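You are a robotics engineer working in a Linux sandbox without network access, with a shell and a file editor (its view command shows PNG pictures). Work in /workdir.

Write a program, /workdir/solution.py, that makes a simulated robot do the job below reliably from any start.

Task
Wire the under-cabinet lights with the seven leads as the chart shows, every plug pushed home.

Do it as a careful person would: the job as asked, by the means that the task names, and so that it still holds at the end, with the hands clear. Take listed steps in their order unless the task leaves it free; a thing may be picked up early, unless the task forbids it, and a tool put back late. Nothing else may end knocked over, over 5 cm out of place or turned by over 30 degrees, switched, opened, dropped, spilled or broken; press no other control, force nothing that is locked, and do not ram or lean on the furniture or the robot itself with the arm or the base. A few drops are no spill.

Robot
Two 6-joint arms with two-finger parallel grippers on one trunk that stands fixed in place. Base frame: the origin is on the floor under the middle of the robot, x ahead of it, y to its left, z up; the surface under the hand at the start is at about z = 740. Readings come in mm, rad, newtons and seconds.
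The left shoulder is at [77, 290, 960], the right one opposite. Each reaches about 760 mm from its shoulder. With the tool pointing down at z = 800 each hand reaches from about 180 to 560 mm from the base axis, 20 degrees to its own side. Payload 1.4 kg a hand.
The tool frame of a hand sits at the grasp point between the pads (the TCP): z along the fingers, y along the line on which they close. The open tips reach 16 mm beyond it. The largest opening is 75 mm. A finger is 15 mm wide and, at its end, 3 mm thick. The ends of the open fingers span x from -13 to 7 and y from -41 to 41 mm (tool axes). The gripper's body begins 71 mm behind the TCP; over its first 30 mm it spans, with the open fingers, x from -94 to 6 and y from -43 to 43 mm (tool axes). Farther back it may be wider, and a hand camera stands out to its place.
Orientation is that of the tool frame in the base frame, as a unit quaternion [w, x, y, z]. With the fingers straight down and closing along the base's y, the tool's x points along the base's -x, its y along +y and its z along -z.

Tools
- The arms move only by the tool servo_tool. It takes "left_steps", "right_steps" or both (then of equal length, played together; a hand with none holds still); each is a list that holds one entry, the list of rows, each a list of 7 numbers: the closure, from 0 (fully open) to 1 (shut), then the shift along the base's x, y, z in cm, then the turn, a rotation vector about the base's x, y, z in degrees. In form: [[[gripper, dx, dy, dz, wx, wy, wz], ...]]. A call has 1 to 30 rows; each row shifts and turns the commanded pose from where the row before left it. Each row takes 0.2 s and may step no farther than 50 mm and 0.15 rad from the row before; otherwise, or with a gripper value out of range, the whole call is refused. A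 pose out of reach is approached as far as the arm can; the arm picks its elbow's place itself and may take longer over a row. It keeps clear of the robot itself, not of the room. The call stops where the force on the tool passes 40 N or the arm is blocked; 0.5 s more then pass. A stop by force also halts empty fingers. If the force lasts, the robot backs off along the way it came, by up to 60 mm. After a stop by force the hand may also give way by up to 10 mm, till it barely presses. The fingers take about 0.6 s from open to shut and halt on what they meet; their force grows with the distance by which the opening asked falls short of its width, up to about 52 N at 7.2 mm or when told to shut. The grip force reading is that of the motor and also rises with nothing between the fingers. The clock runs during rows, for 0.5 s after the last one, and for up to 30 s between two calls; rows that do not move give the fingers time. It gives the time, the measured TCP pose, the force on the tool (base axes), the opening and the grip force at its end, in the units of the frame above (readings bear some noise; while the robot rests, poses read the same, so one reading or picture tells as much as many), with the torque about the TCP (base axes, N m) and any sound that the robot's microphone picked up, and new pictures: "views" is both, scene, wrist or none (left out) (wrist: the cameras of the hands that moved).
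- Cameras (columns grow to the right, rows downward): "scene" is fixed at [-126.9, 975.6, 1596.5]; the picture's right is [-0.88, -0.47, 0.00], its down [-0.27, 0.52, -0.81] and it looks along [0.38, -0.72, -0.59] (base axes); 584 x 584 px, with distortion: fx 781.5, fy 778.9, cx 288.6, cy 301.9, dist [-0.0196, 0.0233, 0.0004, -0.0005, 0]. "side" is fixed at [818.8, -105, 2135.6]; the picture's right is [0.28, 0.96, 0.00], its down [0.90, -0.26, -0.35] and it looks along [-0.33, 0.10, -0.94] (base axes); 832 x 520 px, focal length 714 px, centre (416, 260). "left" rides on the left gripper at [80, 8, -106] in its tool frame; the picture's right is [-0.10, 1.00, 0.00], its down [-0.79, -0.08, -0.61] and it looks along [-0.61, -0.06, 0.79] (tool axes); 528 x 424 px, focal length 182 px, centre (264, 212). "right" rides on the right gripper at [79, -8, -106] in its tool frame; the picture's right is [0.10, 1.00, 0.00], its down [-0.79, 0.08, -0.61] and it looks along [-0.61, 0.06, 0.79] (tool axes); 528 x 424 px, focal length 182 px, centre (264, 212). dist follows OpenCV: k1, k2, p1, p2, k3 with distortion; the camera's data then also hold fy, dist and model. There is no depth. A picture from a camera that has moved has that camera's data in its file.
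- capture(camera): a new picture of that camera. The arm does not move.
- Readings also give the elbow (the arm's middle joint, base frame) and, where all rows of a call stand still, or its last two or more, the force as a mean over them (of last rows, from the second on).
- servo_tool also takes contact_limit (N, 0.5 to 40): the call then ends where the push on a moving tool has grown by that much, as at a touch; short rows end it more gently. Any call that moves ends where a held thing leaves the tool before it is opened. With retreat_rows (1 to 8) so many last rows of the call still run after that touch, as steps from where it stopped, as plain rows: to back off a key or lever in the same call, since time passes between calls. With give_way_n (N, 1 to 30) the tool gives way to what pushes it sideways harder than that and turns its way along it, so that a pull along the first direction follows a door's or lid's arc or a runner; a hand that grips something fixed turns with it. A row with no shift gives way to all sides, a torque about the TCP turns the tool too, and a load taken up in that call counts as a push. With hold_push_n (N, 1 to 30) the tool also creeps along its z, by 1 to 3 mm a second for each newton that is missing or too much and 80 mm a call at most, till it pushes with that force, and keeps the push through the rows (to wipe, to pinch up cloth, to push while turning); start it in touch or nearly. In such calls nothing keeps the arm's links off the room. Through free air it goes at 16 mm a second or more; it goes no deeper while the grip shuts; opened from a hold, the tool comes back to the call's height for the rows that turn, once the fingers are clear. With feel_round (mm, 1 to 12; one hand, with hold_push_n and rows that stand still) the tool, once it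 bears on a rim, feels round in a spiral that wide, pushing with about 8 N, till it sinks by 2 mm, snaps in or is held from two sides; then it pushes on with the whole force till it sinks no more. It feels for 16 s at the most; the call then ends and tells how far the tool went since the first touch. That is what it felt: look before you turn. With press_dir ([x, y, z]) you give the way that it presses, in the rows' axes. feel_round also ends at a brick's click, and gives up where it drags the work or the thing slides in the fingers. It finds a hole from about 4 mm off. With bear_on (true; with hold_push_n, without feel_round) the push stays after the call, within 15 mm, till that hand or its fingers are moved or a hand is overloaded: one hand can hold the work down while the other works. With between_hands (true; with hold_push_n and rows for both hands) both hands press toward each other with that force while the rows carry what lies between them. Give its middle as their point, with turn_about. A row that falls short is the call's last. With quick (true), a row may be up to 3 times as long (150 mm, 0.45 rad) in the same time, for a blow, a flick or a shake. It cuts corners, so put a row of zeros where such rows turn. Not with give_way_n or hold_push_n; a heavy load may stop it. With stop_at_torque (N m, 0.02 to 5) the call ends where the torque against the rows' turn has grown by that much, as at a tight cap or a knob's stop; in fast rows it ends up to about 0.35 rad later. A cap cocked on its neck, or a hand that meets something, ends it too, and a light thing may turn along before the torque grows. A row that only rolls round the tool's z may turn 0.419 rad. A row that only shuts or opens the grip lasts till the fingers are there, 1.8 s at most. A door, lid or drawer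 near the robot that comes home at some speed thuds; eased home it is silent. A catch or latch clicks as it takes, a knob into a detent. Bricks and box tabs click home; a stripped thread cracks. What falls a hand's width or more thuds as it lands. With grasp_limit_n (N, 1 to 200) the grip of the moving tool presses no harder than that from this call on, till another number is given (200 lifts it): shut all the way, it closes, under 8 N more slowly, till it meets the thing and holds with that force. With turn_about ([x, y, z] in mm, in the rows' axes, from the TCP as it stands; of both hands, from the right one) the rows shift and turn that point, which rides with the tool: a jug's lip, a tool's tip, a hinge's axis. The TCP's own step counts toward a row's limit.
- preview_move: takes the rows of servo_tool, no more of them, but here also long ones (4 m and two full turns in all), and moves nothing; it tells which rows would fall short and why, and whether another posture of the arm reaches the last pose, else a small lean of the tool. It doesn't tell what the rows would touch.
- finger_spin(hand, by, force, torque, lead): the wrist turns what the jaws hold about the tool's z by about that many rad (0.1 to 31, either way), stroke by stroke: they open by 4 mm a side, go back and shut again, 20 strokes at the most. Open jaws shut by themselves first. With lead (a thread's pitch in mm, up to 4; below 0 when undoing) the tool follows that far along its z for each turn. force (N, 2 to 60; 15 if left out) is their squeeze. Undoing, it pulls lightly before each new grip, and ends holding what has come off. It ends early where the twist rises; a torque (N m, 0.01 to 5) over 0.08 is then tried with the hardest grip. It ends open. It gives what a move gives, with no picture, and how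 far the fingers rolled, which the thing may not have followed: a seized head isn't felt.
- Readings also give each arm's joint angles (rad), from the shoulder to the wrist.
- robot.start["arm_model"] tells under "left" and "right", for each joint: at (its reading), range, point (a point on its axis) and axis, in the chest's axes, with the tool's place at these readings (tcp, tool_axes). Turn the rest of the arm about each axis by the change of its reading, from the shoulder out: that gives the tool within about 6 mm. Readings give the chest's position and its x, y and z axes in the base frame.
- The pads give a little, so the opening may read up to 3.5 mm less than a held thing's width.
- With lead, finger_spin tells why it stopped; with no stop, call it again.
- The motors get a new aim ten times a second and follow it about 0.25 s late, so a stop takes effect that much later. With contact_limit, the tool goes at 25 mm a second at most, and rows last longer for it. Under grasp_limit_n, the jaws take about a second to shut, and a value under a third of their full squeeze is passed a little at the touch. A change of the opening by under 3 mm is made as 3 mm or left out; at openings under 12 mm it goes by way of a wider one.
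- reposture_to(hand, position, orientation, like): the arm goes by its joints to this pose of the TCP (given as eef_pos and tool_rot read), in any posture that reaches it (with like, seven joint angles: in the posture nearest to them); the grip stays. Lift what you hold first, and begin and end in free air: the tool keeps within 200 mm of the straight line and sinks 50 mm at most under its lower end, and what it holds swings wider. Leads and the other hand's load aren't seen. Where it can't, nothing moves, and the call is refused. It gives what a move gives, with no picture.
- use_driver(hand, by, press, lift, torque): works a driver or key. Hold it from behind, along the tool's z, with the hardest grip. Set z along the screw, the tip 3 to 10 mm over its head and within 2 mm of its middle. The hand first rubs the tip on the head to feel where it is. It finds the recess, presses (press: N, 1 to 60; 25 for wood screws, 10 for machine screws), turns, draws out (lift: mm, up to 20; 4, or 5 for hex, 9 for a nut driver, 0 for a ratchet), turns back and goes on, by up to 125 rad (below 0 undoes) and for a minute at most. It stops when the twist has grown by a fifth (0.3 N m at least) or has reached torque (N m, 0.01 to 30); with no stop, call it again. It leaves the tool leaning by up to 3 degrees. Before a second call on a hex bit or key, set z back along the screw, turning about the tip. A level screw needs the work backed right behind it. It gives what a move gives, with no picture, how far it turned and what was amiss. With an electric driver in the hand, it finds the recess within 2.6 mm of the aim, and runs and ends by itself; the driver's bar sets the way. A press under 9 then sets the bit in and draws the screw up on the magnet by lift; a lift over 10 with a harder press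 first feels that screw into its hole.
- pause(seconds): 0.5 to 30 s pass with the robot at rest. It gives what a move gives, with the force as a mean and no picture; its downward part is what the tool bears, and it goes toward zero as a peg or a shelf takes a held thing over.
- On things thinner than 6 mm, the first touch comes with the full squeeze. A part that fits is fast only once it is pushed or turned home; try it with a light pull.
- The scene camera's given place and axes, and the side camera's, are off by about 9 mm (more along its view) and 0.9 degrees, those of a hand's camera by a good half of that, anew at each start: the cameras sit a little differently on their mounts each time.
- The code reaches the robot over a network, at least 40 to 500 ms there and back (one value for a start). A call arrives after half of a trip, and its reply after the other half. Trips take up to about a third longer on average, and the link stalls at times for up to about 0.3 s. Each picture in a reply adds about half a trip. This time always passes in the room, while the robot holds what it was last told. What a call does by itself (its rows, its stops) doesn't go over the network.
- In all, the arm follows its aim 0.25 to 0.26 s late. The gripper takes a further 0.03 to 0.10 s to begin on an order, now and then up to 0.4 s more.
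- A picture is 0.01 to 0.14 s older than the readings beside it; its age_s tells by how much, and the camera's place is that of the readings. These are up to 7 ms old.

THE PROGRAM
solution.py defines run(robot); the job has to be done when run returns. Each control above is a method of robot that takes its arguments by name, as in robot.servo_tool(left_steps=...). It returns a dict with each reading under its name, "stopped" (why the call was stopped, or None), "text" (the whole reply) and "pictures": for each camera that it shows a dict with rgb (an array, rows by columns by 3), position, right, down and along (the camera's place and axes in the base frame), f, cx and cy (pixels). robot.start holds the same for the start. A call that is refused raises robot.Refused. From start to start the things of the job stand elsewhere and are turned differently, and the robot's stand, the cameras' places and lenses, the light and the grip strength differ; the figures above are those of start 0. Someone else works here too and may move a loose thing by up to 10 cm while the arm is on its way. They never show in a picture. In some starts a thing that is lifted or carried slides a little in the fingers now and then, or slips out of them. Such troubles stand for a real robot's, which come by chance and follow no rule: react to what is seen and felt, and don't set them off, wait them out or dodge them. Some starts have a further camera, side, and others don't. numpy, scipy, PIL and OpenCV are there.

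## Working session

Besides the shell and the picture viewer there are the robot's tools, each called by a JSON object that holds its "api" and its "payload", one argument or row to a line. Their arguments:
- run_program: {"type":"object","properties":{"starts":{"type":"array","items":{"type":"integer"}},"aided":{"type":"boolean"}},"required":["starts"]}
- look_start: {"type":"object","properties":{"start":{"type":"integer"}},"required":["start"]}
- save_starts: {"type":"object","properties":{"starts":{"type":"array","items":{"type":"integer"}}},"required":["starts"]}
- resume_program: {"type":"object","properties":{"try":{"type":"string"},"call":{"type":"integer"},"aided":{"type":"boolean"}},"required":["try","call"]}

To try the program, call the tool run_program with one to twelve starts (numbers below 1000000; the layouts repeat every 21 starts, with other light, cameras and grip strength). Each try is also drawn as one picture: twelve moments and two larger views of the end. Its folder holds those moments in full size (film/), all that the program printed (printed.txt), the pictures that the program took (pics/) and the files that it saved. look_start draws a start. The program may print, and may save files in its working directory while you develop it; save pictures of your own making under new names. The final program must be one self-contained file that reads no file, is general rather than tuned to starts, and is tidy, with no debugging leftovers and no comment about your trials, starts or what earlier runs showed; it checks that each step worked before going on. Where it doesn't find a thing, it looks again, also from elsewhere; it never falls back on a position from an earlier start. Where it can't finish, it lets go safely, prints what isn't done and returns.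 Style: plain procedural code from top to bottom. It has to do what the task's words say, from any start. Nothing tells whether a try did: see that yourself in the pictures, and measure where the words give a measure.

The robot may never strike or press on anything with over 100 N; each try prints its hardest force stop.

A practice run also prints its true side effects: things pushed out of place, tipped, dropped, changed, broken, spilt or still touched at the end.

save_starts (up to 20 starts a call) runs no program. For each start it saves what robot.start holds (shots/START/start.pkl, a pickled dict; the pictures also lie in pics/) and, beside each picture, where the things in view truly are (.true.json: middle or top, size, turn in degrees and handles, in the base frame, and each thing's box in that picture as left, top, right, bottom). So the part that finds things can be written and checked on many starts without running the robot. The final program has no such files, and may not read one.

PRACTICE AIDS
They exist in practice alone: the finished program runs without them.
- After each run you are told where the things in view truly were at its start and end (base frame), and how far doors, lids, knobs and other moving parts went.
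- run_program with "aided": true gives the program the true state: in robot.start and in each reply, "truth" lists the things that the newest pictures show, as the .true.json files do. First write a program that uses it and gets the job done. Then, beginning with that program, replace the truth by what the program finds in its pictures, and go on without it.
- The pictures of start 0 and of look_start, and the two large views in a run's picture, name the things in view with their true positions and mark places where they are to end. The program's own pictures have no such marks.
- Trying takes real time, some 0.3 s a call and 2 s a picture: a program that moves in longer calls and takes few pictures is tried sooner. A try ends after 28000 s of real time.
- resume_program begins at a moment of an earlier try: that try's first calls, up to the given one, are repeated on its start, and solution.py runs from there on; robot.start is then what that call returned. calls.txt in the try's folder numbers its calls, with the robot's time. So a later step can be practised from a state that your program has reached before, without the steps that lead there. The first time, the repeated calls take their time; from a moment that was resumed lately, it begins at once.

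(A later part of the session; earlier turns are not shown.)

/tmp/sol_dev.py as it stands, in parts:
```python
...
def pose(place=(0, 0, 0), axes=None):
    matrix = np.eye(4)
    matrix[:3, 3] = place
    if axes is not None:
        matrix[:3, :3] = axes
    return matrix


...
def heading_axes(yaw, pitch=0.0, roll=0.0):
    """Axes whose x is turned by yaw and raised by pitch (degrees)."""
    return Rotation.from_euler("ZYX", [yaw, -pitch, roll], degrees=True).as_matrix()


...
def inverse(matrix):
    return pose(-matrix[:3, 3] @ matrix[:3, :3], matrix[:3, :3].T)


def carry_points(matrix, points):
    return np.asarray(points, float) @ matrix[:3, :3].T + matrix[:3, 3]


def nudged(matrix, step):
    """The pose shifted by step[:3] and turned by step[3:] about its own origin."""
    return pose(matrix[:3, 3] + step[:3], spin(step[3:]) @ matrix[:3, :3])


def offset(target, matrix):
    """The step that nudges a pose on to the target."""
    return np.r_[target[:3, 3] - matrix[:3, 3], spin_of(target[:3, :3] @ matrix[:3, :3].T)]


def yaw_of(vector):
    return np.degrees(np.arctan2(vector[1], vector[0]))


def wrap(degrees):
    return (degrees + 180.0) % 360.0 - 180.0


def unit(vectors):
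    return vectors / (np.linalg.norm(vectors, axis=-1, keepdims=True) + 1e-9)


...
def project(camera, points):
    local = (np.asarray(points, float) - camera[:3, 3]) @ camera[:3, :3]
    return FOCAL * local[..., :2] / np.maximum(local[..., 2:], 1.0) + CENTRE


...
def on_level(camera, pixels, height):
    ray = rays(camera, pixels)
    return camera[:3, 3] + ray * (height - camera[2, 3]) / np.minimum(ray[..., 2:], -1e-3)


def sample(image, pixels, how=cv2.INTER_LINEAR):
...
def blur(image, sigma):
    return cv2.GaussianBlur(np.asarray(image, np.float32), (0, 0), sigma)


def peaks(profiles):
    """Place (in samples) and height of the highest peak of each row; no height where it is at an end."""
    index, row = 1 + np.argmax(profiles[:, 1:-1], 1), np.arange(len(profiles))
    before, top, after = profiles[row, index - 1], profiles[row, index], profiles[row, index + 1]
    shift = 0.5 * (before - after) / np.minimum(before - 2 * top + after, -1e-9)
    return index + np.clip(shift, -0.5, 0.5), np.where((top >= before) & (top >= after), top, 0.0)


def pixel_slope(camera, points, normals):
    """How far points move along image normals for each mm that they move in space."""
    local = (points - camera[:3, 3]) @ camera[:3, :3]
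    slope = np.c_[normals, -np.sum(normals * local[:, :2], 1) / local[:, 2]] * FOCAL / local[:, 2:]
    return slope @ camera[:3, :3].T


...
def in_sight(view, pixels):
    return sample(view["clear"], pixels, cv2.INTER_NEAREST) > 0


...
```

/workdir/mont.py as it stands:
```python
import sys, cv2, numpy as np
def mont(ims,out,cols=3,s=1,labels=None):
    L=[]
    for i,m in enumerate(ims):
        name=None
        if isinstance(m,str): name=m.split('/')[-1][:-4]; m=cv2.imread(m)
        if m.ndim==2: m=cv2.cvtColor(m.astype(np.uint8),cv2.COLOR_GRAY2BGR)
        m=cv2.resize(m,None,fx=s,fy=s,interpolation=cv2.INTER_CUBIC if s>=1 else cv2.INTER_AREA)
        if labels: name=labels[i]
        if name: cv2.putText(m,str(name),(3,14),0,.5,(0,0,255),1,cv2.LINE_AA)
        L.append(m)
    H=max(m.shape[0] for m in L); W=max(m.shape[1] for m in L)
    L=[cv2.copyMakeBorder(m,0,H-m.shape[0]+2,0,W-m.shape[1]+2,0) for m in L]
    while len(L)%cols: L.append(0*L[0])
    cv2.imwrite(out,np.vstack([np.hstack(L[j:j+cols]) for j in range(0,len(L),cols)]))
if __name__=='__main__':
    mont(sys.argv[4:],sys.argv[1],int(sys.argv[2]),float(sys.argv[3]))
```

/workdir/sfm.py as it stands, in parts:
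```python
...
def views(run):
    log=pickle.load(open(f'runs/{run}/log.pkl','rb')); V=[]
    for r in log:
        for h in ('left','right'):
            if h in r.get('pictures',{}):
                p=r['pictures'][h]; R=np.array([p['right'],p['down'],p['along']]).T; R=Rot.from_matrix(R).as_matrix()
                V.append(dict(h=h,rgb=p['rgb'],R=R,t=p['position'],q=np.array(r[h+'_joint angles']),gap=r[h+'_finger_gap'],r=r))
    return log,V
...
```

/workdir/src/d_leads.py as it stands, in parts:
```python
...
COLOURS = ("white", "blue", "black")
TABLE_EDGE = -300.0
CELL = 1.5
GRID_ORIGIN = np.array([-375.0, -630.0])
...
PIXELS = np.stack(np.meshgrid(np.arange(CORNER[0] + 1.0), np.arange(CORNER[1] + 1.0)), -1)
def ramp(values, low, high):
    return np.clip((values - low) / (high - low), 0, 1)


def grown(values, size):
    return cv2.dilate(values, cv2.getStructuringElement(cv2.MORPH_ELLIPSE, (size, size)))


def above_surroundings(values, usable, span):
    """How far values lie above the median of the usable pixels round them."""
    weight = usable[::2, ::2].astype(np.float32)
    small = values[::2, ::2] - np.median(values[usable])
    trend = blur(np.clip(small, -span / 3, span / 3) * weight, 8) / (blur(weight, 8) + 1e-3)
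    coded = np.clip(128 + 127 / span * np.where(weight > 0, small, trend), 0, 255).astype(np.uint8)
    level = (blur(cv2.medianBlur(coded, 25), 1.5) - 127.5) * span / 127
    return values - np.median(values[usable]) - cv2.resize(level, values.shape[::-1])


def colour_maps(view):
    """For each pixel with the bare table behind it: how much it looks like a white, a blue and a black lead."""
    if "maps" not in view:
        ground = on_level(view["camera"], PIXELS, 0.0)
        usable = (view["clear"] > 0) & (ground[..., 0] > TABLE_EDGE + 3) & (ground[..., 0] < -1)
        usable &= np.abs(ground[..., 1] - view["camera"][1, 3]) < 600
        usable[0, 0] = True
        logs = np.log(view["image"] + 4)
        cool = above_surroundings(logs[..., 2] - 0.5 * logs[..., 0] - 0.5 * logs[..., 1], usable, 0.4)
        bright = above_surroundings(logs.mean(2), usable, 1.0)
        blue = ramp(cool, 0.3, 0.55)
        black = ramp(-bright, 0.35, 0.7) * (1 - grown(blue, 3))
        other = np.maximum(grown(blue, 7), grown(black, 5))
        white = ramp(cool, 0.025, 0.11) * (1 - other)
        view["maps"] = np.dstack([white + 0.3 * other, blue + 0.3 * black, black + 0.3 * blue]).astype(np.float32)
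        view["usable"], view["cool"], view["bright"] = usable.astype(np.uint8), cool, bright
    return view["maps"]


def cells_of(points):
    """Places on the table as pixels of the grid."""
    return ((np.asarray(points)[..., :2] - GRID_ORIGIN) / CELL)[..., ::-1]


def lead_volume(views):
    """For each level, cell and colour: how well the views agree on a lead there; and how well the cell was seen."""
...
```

View /workdir/v/a.png

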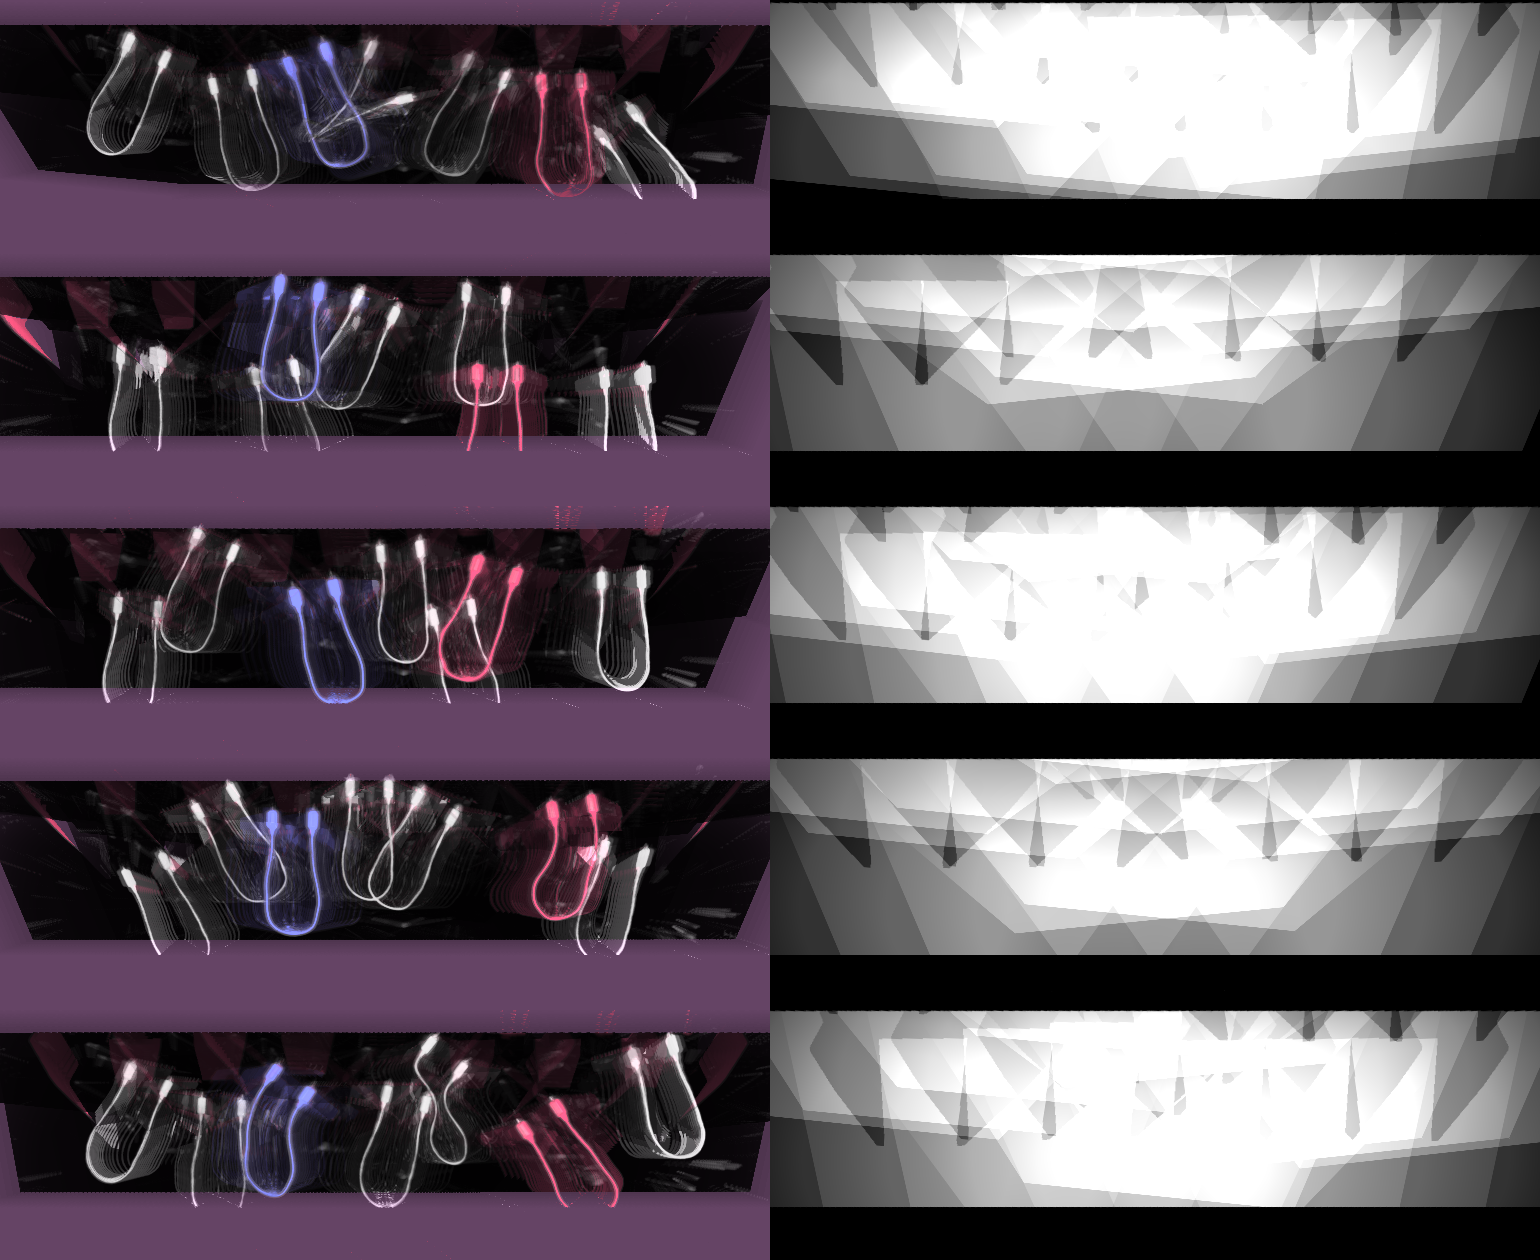

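```bash
cd /workdir; python3 - <<'E'
s=open('src/d_leads.py').read()
a=s.index('def colour_maps'); b=s.index('def cells_of')
s=s[:a]+'''def colour_maps(view):
    """For each pixel with the table or the floor behind it: how much it looks like a white, blue and black lead."""
    if "maps" not in view:
        ground = on_level(view["camera"], PIXELS, 0.0)
        near = (view["clear"] > 0) & (np.linalg.norm(ground - view["camera"][:3, 3], axis=2) < 700)
        table = near & (ground[..., 0] > TABLE_EDGE + 2.5) & (ground[..., 0] < -1)
        floor = near & (ground[..., 0] < TABLE_EDGE - 2.5)
        logs = np.log(view["image"] + 4)
        cool, bright = logs[..., 2] - 0.5 * logs[..., 0] - 0.5 * logs[..., 1], logs.mean(2)
        ridge = cv2.morphologyEx(bright, cv2.MORPH_TOPHAT, np.ones((7, 7), np.uint8))
        pale = ramp(ridge, 0.12, 0.3) * ramp(bright, 4.8, 5.05)
        cool, bright = above_surroundings(cool, table, 0.4), above_surroundings(bright, table, 1.0)
        blue = ramp(cool - 0.15 * floor, 0.3, 0.55)
        black = np.where(floor, 0.2, ramp(-bright, 0.35, 0.7) * (1 - grown(blue, 3)))
        other = np.maximum(grown(blue, 7), grown(black * table, 5))
        white = np.where(floor, pale, ramp(cool, 0.025, 0.11)) * (1 - other)
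        view["maps"] = np.dstack([white + 0.3 * other, blue + 0.3 * black, black + 0.3 * blue]).astype(np.float32)
        view["usable"] = table | floor
    return view["maps"]


'''+s[b:]
s=s.replace('''    weight = usable[::2, ::2].astype(np.float32)
    small = values[::2, ::2] - np.median(values[usable])
''','''    weight = usable[::2, ::2].astype(np.float32)
    values = values - np.median(values[usable] if usable.any() else values)
    small = values[::2, ::2]
''').replace("return values - np.median(values[usable]) - cv2.resize","return values - cv2.resize")
s+='''

# ---------------------------------------------------------------- plugs
# A plug's pose lies at the middle of its body, with x toward the pin.

BODY = np.array([12.0, 7.0, 7.0])
CORE = np.array([(x, y, z) for x in (-1, 1) for y in (-1, 1) for z in (-1, 1)]) * (BODY - 2)
PIN_END = {"white": 22.0, "blue": 26.0, "black": 22.0}
TAIL = np.array([-24.0, 0, 0])
LYING = np.diag(np.r_[3, 3, 0.7, 0.04, 0.04, 0.15] ** 2)


def plug_candidates(volume, colour, count):
    """The places and headings that look most like a lying plug of this colour."""
    top = volume[2:4, ..., COLOURS.index(colour)].mean(0)
    low = volume[:3, ..., COLOURS.index(colour)].max(0)
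    across, along = np.meshgrid(*[np.arange(-24, 25) * CELL] * 2)
    headings, scores, tails = np.arange(0, 180, 10), [], []
    for heading in np.radians(headings):
        x, y = along * np.cos(heading) + across * np.sin(heading), np.abs(across * np.cos(heading) - along * np.sin(heading))
        body = ramp(-np.abs(x), -12, -10) * ramp(-y, -6.5, -5)
        rim = ramp(-np.abs(x), -21, -19) * ramp(-y, -14, -12) * np.maximum(ramp(y, 8, 10), ramp(np.abs(x), 13, 15) * ramp(y, 4, 6))
        tail = -np.sign(x) * ramp(np.abs(x), 16, 25) * ramp(-np.abs(x), -36, -32) * ramp(-y, -3.5, -1.5)
        scores.append(cv2.filter2D(top, -1, body / body.sum() - 0.8 * rim / rim.sum()))
        tails.append(2 * tail / np.abs(tail).sum())
    best, found = np.max(scores, 0), []
    padded = np.pad(low, 24)
    while len(found) < count and best.max() > 0.22:
        row, column = np.unravel_index(np.argmax(best), best.shape)
        turn = np.argmax([score[row, column] for score in scores])
        tail = np.sum(tails[turn] * padded[row:row + 49, column:column + 49])
        place = np.r_[GRID_ORIGIN + CELL * np.array([row, column]), BODY[2]]
        found.append({"colour": colour, "pose": pose(place, heading_axes(headings[turn] + 180 * (tail < 0))),
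                      "score": best.max(), "tail": abs(tail), "socket": None})
        cv2.ellipse(best, (int(column), int(row)), (14, 8), 90 - int(headings[turn]), 0, 360, 0, -1)
    return found


def plug_outline(camera, plug, colour):
    """Points on the outline of the plug's body, and the outward image normals there."""
    corners = carry_points(plug, CORE)
    pixels = project(camera, corners)
    scale = FOCAL / max((plug[:3, 3] - camera[:3, 3]) @ camera[:3, 2], 1.0)
    hull = cv2.convexHull(pixels.astype(np.float32), returnPoints=False)[:, 0]
    points, normals = [np.zeros((0, 3))], [np.zeros((0, 2))]
    for first, last in zip(hull, np.roll(hull, 1)):
        run = pixels[last] - pixels[first]
        count = min(int(np.linalg.norm(run) / 1.5), 14)
        normal = unit(run @ [[0, 1], [-1, 0]])
        normal *= np.sign(normal @ (pixels[first] - pixels.mean(0)))
        outward = camera[:3, :3] @ unit(np.r_[normal, -normal @ (pixels[first] - CENTRE) / FOCAL])
        parts = (np.arange(count)[:, None] + 0.5) / max(count, 1)
        points.append(corners[first] + parts * (corners[last] - corners[first]) + 2 * outward)
        normals.append(np.tile(normal, (count, 1)))
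    points, normals = np.vstack(points), np.vstack(normals)
    ends = np.r_[np.arange(-32, -11, 2), np.arange(12, PIN_END[colour] + 1, 2)]
    apart = project(camera, points)[:, None] - project(camera, carry_points(plug, np.outer(ends, [1, 0, 0])))
    keep = (np.linalg.norm(apart, axis=2) > np.where((ends > -20) & (ends < 0), 3.8, 2.8) * scale + 1).all(1)
    return points[keep], normals[keep]


def match_plug(view, plug, colour, reach):
    """Outline points, their image normals, and where along these the picture has the edge; and how many were tried."""
    points, normals = plug_outline(view["camera"], plug, colour)
    pixels = project(view["camera"], points)
    keep = in_sight(view, pixels + normals) if len(points) else np.zeros(0, bool)
    points, normals, pixels = points[keep], normals[keep], pixels[keep]
    steps = np.arange(-reach - 1, reach + 1.01, 0.5)
    colours = sample(view["image"], pixels[:, None] + steps[:, None] * normals[:, None], cv2.INTER_CUBIC)
    if colour == "white":
        profiles = np.log(np.maximum(colours, 0) + 10) @ [-0.5, -0.5, 1] / 0.012
    else:
        profiles = -colours[..., 0] / 8
    index, height = peaks(profiles[:, :-2] - profiles[:, 2:])
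    found = np.sum(normals * pixels, 1) + steps[1] + 0.5 * index
    return points[height > 1], normals[height > 1], found[height > 1], len(points)


def fit_plug(views, guess, spread, colour, reaches=(3, 2, 2)):
    """The plug's pose that best fits its outline in these views and the guess, and the share that matched."""
    plug, trust = guess, np.linalg.inv(spread)
    for reach in reaches:
        matches = [(view["camera"], *match_plug(view, plug, colour, reach)) for view in views]
        for scale in (0.6 * reach, 0.35 * reach):
            weight, pull, matched = trust.copy(), trust @ offset(guess, plug), 0
            moved = np.eye(4)
            for camera, points, normals, found, _ in matches:
                miss = found - np.sum(project(camera, points) * normals, 1)
                slope = pixel_slope(camera, points, normals)
                slope = np.c_[slope, np.cross(points - plug[:3, 3], slope)]
                weights = 1 / (1 + (miss / scale) ** 2) ** 2 / 0.6 ** 2
                weight += slope.T * weights @ slope
                pull += slope.T * weights @ miss
                matched += np.sum(np.abs(miss) < 0.8)
            before, plug = plug, nudged(plug, np.linalg.solve(weight, pull))
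            matches = [(camera, carry_points(plug @ inverse(before), points), *rest) for camera, points, *rest in matches]
    return plug, matched / (3 + sum(match[-1] for match in matches))


def views_of(views, place, count=5):
    """The nearest views that show this place."""
    seen = [view for view in views if in_sight(view, project(view["camera"], place[None]))[0]]
    return sorted(seen, key=lambda view: np.linalg.norm(view["camera"][:3, 3] - place))[:count]
'''
s=s.replace("            moved = np.eye(4)\n","")
open('src/d_leads.py','w').write(s)
E
cat > t7.py <<'E'
from dev import *
ims=[]
def load(s):
    V,A=pickle.load(open(f'runs/010_start{s}/views.pkl','rb'))
    for v in V: v['image']=blur(v['image'],.6)
    T={}
    for v in V:
        for t in v['truth']:
            if 'plug' in t['name']: T[tuple(np.round(np.array(t['centre'][:2])/3))]=(t['name'][:-5],np.array(t['centre'])-[0,0,740],t['yaw']+90,t['tilt'])
    return V,A,list(T.values())
if __name__=='__main__':
  for s in map(int,sys.argv[1:]):
    V,A,T=load(s); t=time.time(); vol,w=lead_volume(V); P=[]
    for c,n in zip(COLOURS,(12,3,3)):
        for p in plug_candidates(vol,c,n):
            p['raw']=p['pose']; p['pose'],p['share']=fit_plug(views_of(V,p['pose'][:3,3]),p['pose'],LYING,c); P.append(p)
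    t=time.time()-t; off=(A['left']['errors'][:2]+A['right']['errors'][:2])/2
    for it in range(3):
        D=[min((p['pose'][:2,3]-p['pose'][:2,0]*(-1 if c=='blue' else 1)-x[:2] for p in P if p['colour']==c),key=lambda d:np.linalg.norm(d-off)) for c,x,y,ti in T]; off=np.median(D,0)
    print(s,'time %.1f'%t,len(T),off)
    for p in P:
        c,x,y,ti=min((u for u in T if u[0]==p['colour']),key=lambda u:np.linalg.norm(u[1][:2]+off-p['pose'][:2,3]),default=('',np.zeros(3),0,0)); d=p['pose'][:3,3]-p['pose'][:3,0]*(-1 if c=='blue' else 1)-x-np.r_[off,0]
        e=wrap(yaw_of(p['pose'][:3,0])-y); pit=np.degrees(np.arcsin(p['pose'][2,0]))
        if np.linalg.norm(d)>1.2 or abs(e)>2 or p['score']<.5 or p['share']<.6 or p['tail']<.3 or abs(pit)>2: print('  ',p['colour'],p['pose'][:3,3].round(),'sc %.2f tail %.2f share %.2f'%(p['score'],p['tail'],p['share']),d if np.linalg.norm(d)<20 else 'none','%.1f pitch %.1f'%(e,pit),ti)
E
python3 t7.py 0 1 2 4 5 6 8 10
```

```text
0 time 1.5 10 [-510.93  -54.56]
   white [-146.  -82.   10.] sc 0.82 tail 0.26 share 0.75 [ 1.25  1.23 -0.41] -90.7 pitch -3.6 73
   white [-167. -428.    7.] sc 0.77 tail 0.69 share 0.79 none 60.4 pitch -0.1 90
   white [-118. -233.    7.] sc 0.70 tail 0.24 share 0.52 [0.18 0.11 0.35] 0.1 pitch -0.8 90
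   white [-203. -379.    7.] sc 0.68 tail 0.53 share 0.58 none 63.0 pitch -0.6 90
   white [-73. -32.   7.] sc 0.60 tail 0.29 share 0.59 [ 0.14  0.61 -0.12] -99.9 pitch -0.4 90
   white [ -91. -179.    7.] sc 0.42 tail 0.20 share 0.38 [ 1.27 -0.11 -0.13] 0.4 pitch -0.0 90
   white [-222. -390.   10.] sc 0.36 tail 0.44 share 0.34 none -123.3 pitch 4.5 90
   white [-187. -438.    8.] sc 0.34 tail 0.73 share 0.09 none -133.2 pitch 0.3 90
   blue [-75.  34.   7.] sc 0.76 tail 0.32 share 0.67 [-0.16 -0.8  -0.92] 0.3 pitch -1.3 87
   black [-123. -287.    7.] sc 0.38 tail 0.15 share 0.82 none 3.7 pitch -0.2 0
   black [-133. -349.    7.] sc 0.30 tail 0.27 share 0.26 none 10.3 pitch -1.6 0
   black [-75.  34.   7.] sc 0.25 tail 0.11 share 0.67 none 20.3 pitch -1.3 0
1 time 1.4 10 [-560.62   -4.94]
   white [-66. -12.   7.] sc 0.83 tail 0.47 share 0.66 [-0.62  1.02 -0.47] -0.2 pitch -0.4 90
   white [-188. -382.    8.] sc 0.83 tail 0.45 share 0.88 none 10.7 pitch 0.1 90
   white [ -58. -176.    7.] sc 0.82 tail 0.38 share 0.72 [ 1.19  0.43 -0.3 ] -0.0 pitch 0.3 90
   white [-183. -442.    7.] sc 0.81 tail 0.39 share 0.85 none 11.2 pitch -0.4 90
   white [-156.  283.    8.] sc 0.74 tail 0.57 share 0.72 [0.79 0.17 0.93] -2.3 pitch 0.5 90
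   white [-184.  140.    8.] sc 0.59 tail 0.41 share 0.54 [ 0.16 -1.08  0.64] 0.7 pitch -0.6 90
   white [-204. -439.    7.] sc 0.36 tail 0.77 share 0.19 none -177.5 pitch 0.0 90
   white [-211. -389.    7.] sc 0.31 tail 0.66 share 0.19 none -161.2 pitch 0.5 90
   blue [-58.  46.   6.] sc 0.79 tail 0.60 share 0.93 [-0.57  0.72 -0.79] 0.6 pitch -0.5 90
   blue [-66. 107.   7.] sc 0.24 tail 0.44 share 0.21 none -171.0 pitch -0.3 90
   black [-181. -192.    7.] sc 0.45 tail 0.59 share 0.91 none -0.3 pitch -1.8 0
   black [-182. -252.    7.] sc 0.38 tail 0.62 share 0.94 none -0.6 pitch -2.0 0
   black [-47. 105.   6.] sc 0.24 tail 0.18 share 0.98 none -10.3 pitch 0.4 0
2 time 1.4 10 [-560.82   95.07]
   white [-60. -53.   7.] sc 0.88 tail 0.24 share 0.66 [-0.12  0.27 -0.45] -0.2 pitch -0.4 90
   white [ -79. -477.    7.] sc 0.65 tail 0.46 share 0.86 none 17.2 pitch -0.6 90
   white [ -86. -418.    7.] sc 0.52 tail 0.75 share 0.77 none 17.3 pitch -0.1 90
   white [ -98. -471.    7.] sc 0.36 tail 0.69 share 0.31 none -176.1 pitch -0.5 90
   white [-183. -123.    7.] sc 0.36 tail 0.35 share 0.10 [-16.84   4.33   0.16] 175.2 pitch -0.4 90
   blue [-103.   33.    6.] sc 0.83 tail 0.28 share 0.85 [ 0.72 -0.5  -0.84] 0.6 pitch -0.0 90
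   blue [-116.   68.    7.] sc 0.28 tail 0.66 share 0.14 none -168.3 pitch -1.3 90
   black [-137. -274.    7.] sc 0.75 tail 0.44 share 0.96 none 6.4 pitch -0.3 0
   black [-131. -328.    7.] sc 0.57 tail 0.69 share 0.17 none 11.3 pitch 0.2 0
   black [-156. -328.    7.] sc 0.44 tail 0.33 share 0.26 none 177.3 pitch -0.9 0
4 time 1.4 10 [-510.8    -5.07]
   white [-112. -378.    7.] sc 0.86 tail 0.67 share 0.80 none -7.2 pitch -0.0 90
   white [-110. -438.    7.] sc 0.84 tail 0.62 share 0.90 none -7.1 pitch -0.6 90
   white [-168. -127.    7.] sc 0.81 tail 0.30 share 0.53 [-0.16  0.02  0.49] -0.6 pitch -1.1 90
   white [-133. -374.    6.] sc 0.33 tail 0.86 share 0.16 none 162.3 pitch 0.3 90
   white [-133. -435.    7.] sc 0.32 tail 0.56 share 0.16 none 165.8 pitch -0.5 90
   blue [-160.   72.    7.] sc 0.22 tail 0.43 share 0.19 none -177.2 pitch -0.4 90
   black [ -88. -191.    7.] sc 0.55 tail 0.63 share 0.92 none -19.7 pitch 0.7 0
   black [-107. -249.    7.] sc 0.55 tail 0.72 share 0.93 none -18.5 pitch -0.0 0
   black [-254. -184.    7.] sc 0.26 tail 0.27 share 0.35 none 106.4 pitch 0.7 0
5 time 1.4 10 [-560.45   45.06]
   white [ -75. -381.    7.] sc 0.90 tail 0.70 share 0.78 none -49.9 pitch -0.3 90
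   white [ -44. -330.    7.] sc 0.85 tail 0.63 share 0.75 none -49.0 pitch -0.6 90
   white [-157.  331.    8.] sc 0.73 tail 0.45 share 0.63 [0.49 0.56 0.61] 2.7 pitch 1.6 90
   white [ -92. -368.    7.] sc 0.39 tail 0.75 share 0.08 none 118.5 pitch -0.3 90
   white [ -57. -320.    7.] sc 0.37 tail 0.86 share 0.18 none 116.2 pitch 1.0 90
   blue [-86.  70.   6.] sc 0.78 tail 0.60 share 0.85 [-1.14  0.41 -0.56] 1.3 pitch -0.6 90
   blue [-116.   17.    7.] sc 0.27 tail 0.77 share 0.16 none 170.2 pitch -0.3 90
   black [-167. -264.    7.] sc 0.46 tail 0.55 share 0.92 none -1.7 pitch -1.3 0
   black [-173. -324.    7.] sc 0.45 tail 0.28 share 0.43 none -1.7 pitch -0.7 0
   black [-189. -257.    7.] sc 0.24 tail 0.47 share 0.29 none 170.0 pitch -1.0 0
6 time 1.5 10 [-560.41  -54.56]
   white [-81. 227.   7.] sc 0.84 tail 0.51 share 0.88 [ 1.   -0.64 -0.42] -0.1 pitch -0.9 90
   white [-152. -440.    8.] sc 0.84 tail 0.54 share 0.82 none 14.2 pitch -0.2 90
   white [-137. -381.    8.] sc 0.80 tail 0.41 share 0.64 none 15.4 pitch 1.0 90
   white [-174. -429.    7.] sc 0.41 tail 0.69 share 0.16 none -170.1 pitch -0.2 90
   white [ -70. -363.    4.] sc 0.34 tail 0.27 share 0.34 none 41.9 pitch 0.8 90
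   blue [-114.   60.    8.] sc 0.24 tail 0.83 share 0.15 none 164.9 pitch -1.0 90
   black [ -80. -305.    6.] sc 0.45 tail 0.64 share 0.75 none 10.6 pitch 0.1 0
   black [ -70. -364.    6.] sc 0.43 tail 0.55 share 0.77 none 11.2 pitch -0.4 0
   black [-147. -359.    7.] sc 0.25 tail 0.21 share 0.07 none 11.7 pitch -0.1 0
8 time 1.3 10 [-560.27   95.3 ]
   white [-134. -138.    8.] sc 0.85 tail 0.41 share 0.76 [-0.82 -0.76  0.61] 0.6 pitch 0.4 90
   white [-87. -25.   7.] sc 0.83 tail 0.25 share 0.67 [-1.59  0.36  0.3 ] -1.0 pitch -0.8 90
   white [-155. -411.    7.] sc 0.82 tail 0.71 share 0.86 none -18.2 pitch 1.5 90
   white [-193.  138.    9.] sc 0.75 tail 0.30 share 0.77 [-0.98 -0.33  1.87] -0.5 pitch 0.2 90
   white [-183. -464.    7.] sc 0.72 tail 0.61 share 0.80 none -19.3 pitch 0.7 90
   white [-176. -393.    7.] sc 0.42 tail 0.18 share 0.20 none 153.5 pitch -0.2 90
   white [-202. -446.    7.] sc 0.41 tail 0.53 share 0.33 none 151.0 pitch -0.2 90
   blue [-89.  84.   7.] sc 0.76 tail 0.30 share 0.72 [-0.9   0.15  0.01] 0.3 pitch -0.1 90
   blue [-112.   93.    8.] sc 0.26 tail 0.84 share 0.20 none -169.0 pitch -1.8 90
   black [ -86. -300.    7.] sc 0.66 tail 0.35 share 0.85 none 27.7 pitch -0.5 0
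   black [ -58. -353.    7.] sc 0.55 tail 0.29 share 0.76 none 20.9 pitch -2.7 0
   black [ -93. -357.    7.] sc 0.39 tail 0.61 share 0.31 none -161.7 pitch -0.1 0
10 time 1.4 10 [-510.85  -54.63]
   white [ -90. -167.    7.] sc 0.83 tail 0.46 share 0.59 [-0.14  0.39  0.23] 0.0 pitch -0.8 90
   white [ -54. -484.    7.] sc 0.82 tail 0.78 share 0.86 none 57.2 pitch 1.1 90
   white [-142. -114.    8.] sc 0.81 tail 0.19 share 0.78 [-0.04 -0.59  1.09] 1.4 pitch -0.9 90
   white [-118.  275.    7.] sc 0.80 tail 0.28 share 0.82 [ 1.18 -0.15  0.33] 0.2 pitch -0.3 90
   white [-93. 329.   7.] sc 0.78 tail 0.27 share 0.83 [-0.96  0.27  0.13] -0.6 pitch -0.4 90
   white [ -74. -427.    7.] sc 0.70 tail 0.58 share 0.73 none 56.3 pitch 0.2 90
   white [-147.  162.    8.] sc 0.67 tail 0.41 share 0.68 [ 1.01 -0.57  0.73] -0.1 pitch -0.3 90
   white [ -76. -487.    7.] sc 0.35 tail 0.84 share 0.13 none -133.9 pitch -0.9 90
   white [ -72. -110.    7.] sc 0.35 tail 0.80 share 0.18 none -165.8 pitch 0.0 90
   black [-148. -313.    7.] sc 0.50 tail 0.56 share 0.84 none 33.8 pitch 0.1 0
   black [-181. -262.    7.] sc 0.43 tail 0.62 share 0.84 none 33.5 pitch -0.5 0
   black [-95. 114.   7.] sc 0.23 tail 0.11 share 0.94 none -34.0 pitch -0.6 0
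```

```bash
cd /workdir; cat > t8.py <<'E'
from t7 import *
from mont import mont
ims=[]
for s,pl in ((0,(-91,-179,7)),(0,(-133,-349,7)),(5,(-173,-324,7))):
    V,A,T=load(s); pl=np.array(pl,float); row=[];row2=[]
    for v in views_of(V,pl,7):
        c=project(v['camera'],pl); cut=lambda im:cv2.getRectSubPix(im.astype(np.float32),(70,70),tuple(c))
        m=colour_maps(v)*v['usable'][...,None]@np.array([[255,255,255],[255,90,0],[0,0,255.]])
        row.append(cut(v['image'])[...,::-1]); row2.append(cut(m))
    ims+=row+row2
mont([np.clip(i,0,255).astype(np.uint8) for i in ims],'v/a.png',7,2.6)
E
python3 t8.py
```

```text
(no output)
```

View /workdir/v/a.png

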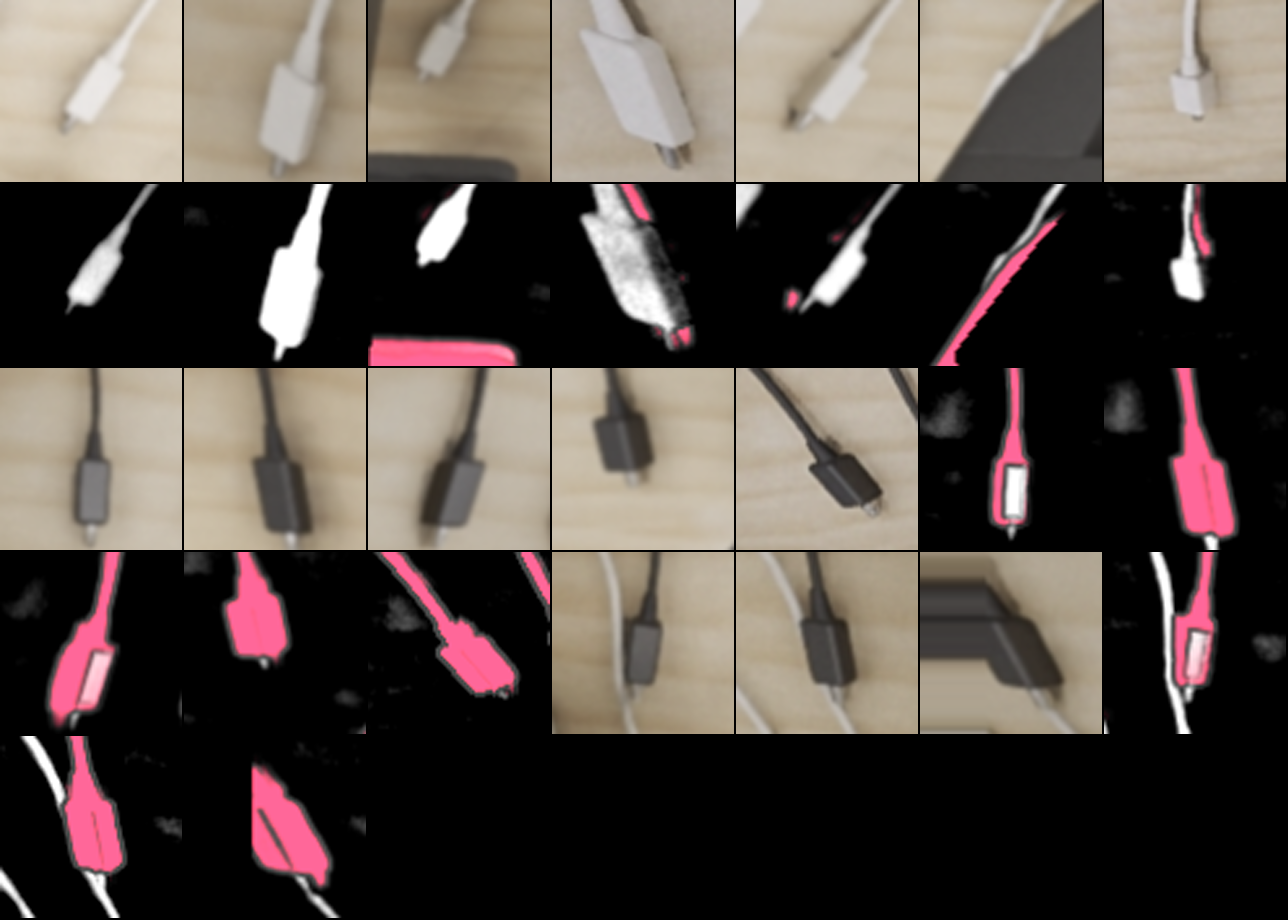

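```bash
cd /workdir; cat > t8.py <<'E'
from t7 import *
from mont import mont
ims=[]
for s in (0,1,2,4,5,6,8,10):
    V,A,T=load(s); vol,w=lead_volume(V); R={}
    for c,n in zip(COLOURS,(10,2,2)):
        for p in plug_candidates(vol,c,n):
            pl=p['pose'][:3,3]+[0,0,4]
            for v in views_of(V,pl,4):
                L=np.log(v['image']+4); cool=L[...,2]-.5*L[...,0]-.5*L[...,1]; px=project(v['camera'],pl)[None]
                g=np.median(cool[340:400,215:315]); t=v['usable']&(on_level(v['camera'],PIXELS,0)[...,0]>-297)
                x=sample(cool,px)[0]; bg=x-sample(above_surroundings(cool,t,.4),px)[0]
                R.setdefault((v['hand'],c),[]).append((x-g,g-bg,x-bg,sample(above_surroundings(L.mean(2),t,1.),px)[0]))
    for k in sorted(R):
        if k[1]=='white' or k[0]=='right': a=np.array(R[k]); print(s,k,'obj-grip',np.percentile(a[:,0],[5,50,95]),'grip-bg',np.percentile(a[:,1],[5,50,95]),'obj-bg',np.percentile(a[:,2],[5,50,95]),'lum',np.percentile(a[:,3],[5,50,95]))
    if s in(0,5,8):
      for h in HANDS:
        vs=[v for v in V if v['hand']==h]; im=np.quantile([v['image'] for v in vs],.6,axis=0).astype(np.uint8)[...,::-1].copy()
        cv2.drawContours(im,cv2.findContours(1-vs[0]['clear'],cv2.RETR_LIST,cv2.CHAIN_APPROX_NONE)[0],-1,(0,0,255),1); ims.append(im[170:,60:470])
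mont(ims,'v/a.png',3,1.2)
E
python3 t8.py
```

```text
0 ('left', 'white') obj-grip [0.01 0.02 0.05] grip-bg [0.05 0.1  0.15] obj-bg [0.1  0.13 0.16] lum [0.14 0.17 0.21]
0 ('right', 'black') obj-grip [-0.1  -0.01  0.02] grip-bg [0.08 0.12 0.2 ] obj-bg [0.01 0.11 0.19] lum [-0.88 -0.73 -0.14]
0 ('right', 'blue') obj-grip [0.63 0.64 0.65] grip-bg [0.08 0.08 0.09] obj-bg [0.71 0.72 0.73] lum [-0.76 -0.74 -0.72]
0 ('right', 'white') obj-grip [-0.12  0.    0.02] grip-bg [0.08 0.12 0.21] obj-bg [-0.01  0.12  0.19] lum [-0.03  0.18  0.3 ]
1 ('left', 'white') obj-grip [-0.    0.03  0.06] grip-bg [0.04 0.11 0.16] obj-bg [0.08 0.13 0.19] lum [0.14 0.19 0.25]
1 ('right', 'black') obj-grip [0.03 0.04 0.04] grip-bg [0.08 0.09 0.13] obj-bg [0.11 0.13 0.17] lum [-0.72 -0.51 -0.32]
1 ('right', 'blue') obj-grip [0.67 0.69 0.72] grip-bg [0.11 0.14 0.17] obj-bg [0.83 0.83 0.84] lum [-0.31 -0.29 -0.27]
1 ('right', 'white') obj-grip [0.   0.06 0.08] grip-bg [0.02 0.09 0.18] obj-bg [0.09 0.14 0.18] lum [0.14 0.19 0.25]
2 ('left', 'white') obj-grip [0.01 0.05 0.07] grip-bg [0.05 0.08 0.18] obj-bg [0.1  0.13 0.19] lum [0.14 0.19 0.26]
2 ('right', 'black') obj-grip [-0.1  -0.    0.02] grip-bg [0.1  0.11 0.21] obj-bg [0.01 0.12 0.2 ] lum [-1.16 -0.85 -0.74]
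2 ('right', 'blue') obj-grip [0.52 0.58 0.66] grip-bg [-0.09  0.1   0.18] obj-bg [0.44 0.68 0.8 ] lum [-0.22 -0.19 -0.01]
2 ('right', 'white') obj-grip [0.   0.04 0.08] grip-bg [0.05 0.11 0.16] obj-bg [0.11 0.15 0.18] lum [0.11 0.2  0.32]
4 ('left', 'white') obj-grip [-0.02 -0.    0.02] grip-bg [0.09 0.12 0.17] obj-bg [0.09 0.12 0.16] lum [0.13 0.18 0.25]
4 ('right', 'black') obj-grip [-0.    0.03  0.04] grip-bg [0.07 0.11 0.18] obj-bg [0.09 0.14 0.19] lum [-0.81 -0.67 -0.34]
4 ('right', 'blue') obj-grip [0.49 0.61 0.67] grip-bg [0.07 0.11 0.18] obj-bg [0.58 0.71 0.85] lum [-0.33 -0.23 -0.18]
4 ('right', 'white') obj-grip [-0.01  0.02  0.06] grip-bg [0.08 0.11 0.18] obj-bg [0.11 0.14 0.18] lum [0.16 0.21 0.36]
5 ('left', 'white') obj-grip [0.01 0.04 0.06] grip-bg [0.05 0.08 0.16] obj-bg [0.1  0.13 0.17] lum [0.13 0.17 0.25]
5 ('right', 'black') obj-grip [0.03 0.04 0.05] grip-bg [0.07 0.09 0.14] obj-bg [0.12 0.13 0.17] lum [-0.78 -0.65 -0.37]
5 ('right', 'blue') obj-grip [0.54 0.59 0.65] grip-bg [-0.03  0.06  0.16] obj-bg [0.52 0.64 0.81] lum [-0.28 -0.22 -0.09]
5 ('right', 'white') obj-grip [0.02 0.06 0.09] grip-bg [0.03 0.07 0.17] obj-bg [0.11 0.14 0.18] lum [0.14 0.18 0.29]
6 ('left', 'white') obj-grip [0.02 0.04 0.06] grip-bg [0.06 0.1  0.16] obj-bg [0.11 0.13 0.18] lum [0.14 0.19 0.28]
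6 ('right', 'black') obj-grip [-0.    0.04  0.07] grip-bg [0.04 0.09 0.17] obj-bg [0.1  0.13 0.17] lum [-0.69 -0.48 -0.35]
6 ('right', 'blue') obj-grip [0.56 0.57 0.59] grip-bg [0.08 0.09 0.1 ] obj-bg [0.64 0.67 0.69] lum [-0.24 -0.23 -0.23]
6 ('right', 'white') obj-grip [-0.01  0.02  0.05] grip-bg [0.06 0.12 0.19] obj-bg [0.1  0.14 0.19] lum [0.15 0.22 0.3 ]
8 ('left', 'white') obj-grip [-0.01  0.05  0.06] grip-bg [0.05 0.08 0.13] obj-bg [0.09 0.12 0.17] lum [-0.23  0.15  0.24]
8 ('right', 'black') obj-grip [-0.02  0.02  0.07] grip-bg [0.06 0.1  0.18] obj-bg [0.11 0.13 0.16] lum [-0.64 -0.55 -0.47]
8 ('right', 'blue') obj-grip [0.52 0.58 0.64] grip-bg [0.08 0.11 0.15] obj-bg [0.59 0.69 0.78] lum [-0.36 -0.25 -0.2 ]
8 ('right', 'white') obj-grip [-0.01  0.04  0.06] grip-bg [0.05 0.07 0.21] obj-bg [0.11 0.12 0.2 ] lum [0.14 0.15 0.28]
10 ('left', 'white') obj-grip [-0.01  0.02  0.05] grip-bg [0.05 0.09 0.17] obj-bg [0.09 0.11 0.18] lum [0.13 0.17 0.28]
10 ('right', 'black') obj-grip [-0.02  0.02  0.03] grip-bg [0.08 0.12 0.19] obj-bg [0.1  0.14 0.18] lum [-0.85 -0.6  -0.3 ]
10 ('right', 'blue') obj-grip [0.53 0.53 0.53] grip-bg [0.05 0.05 0.05] obj-bg [0.58 0.58 0.58] lum [-0.17 -0.17 -0.17]
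10 ('right', 'white') obj-grip [-0.01  0.04  0.05] grip-bg [0.06 0.11 0.19] obj-bg [0.1  0.14 0.2 ] lum [0.07 0.19 0.32]
```

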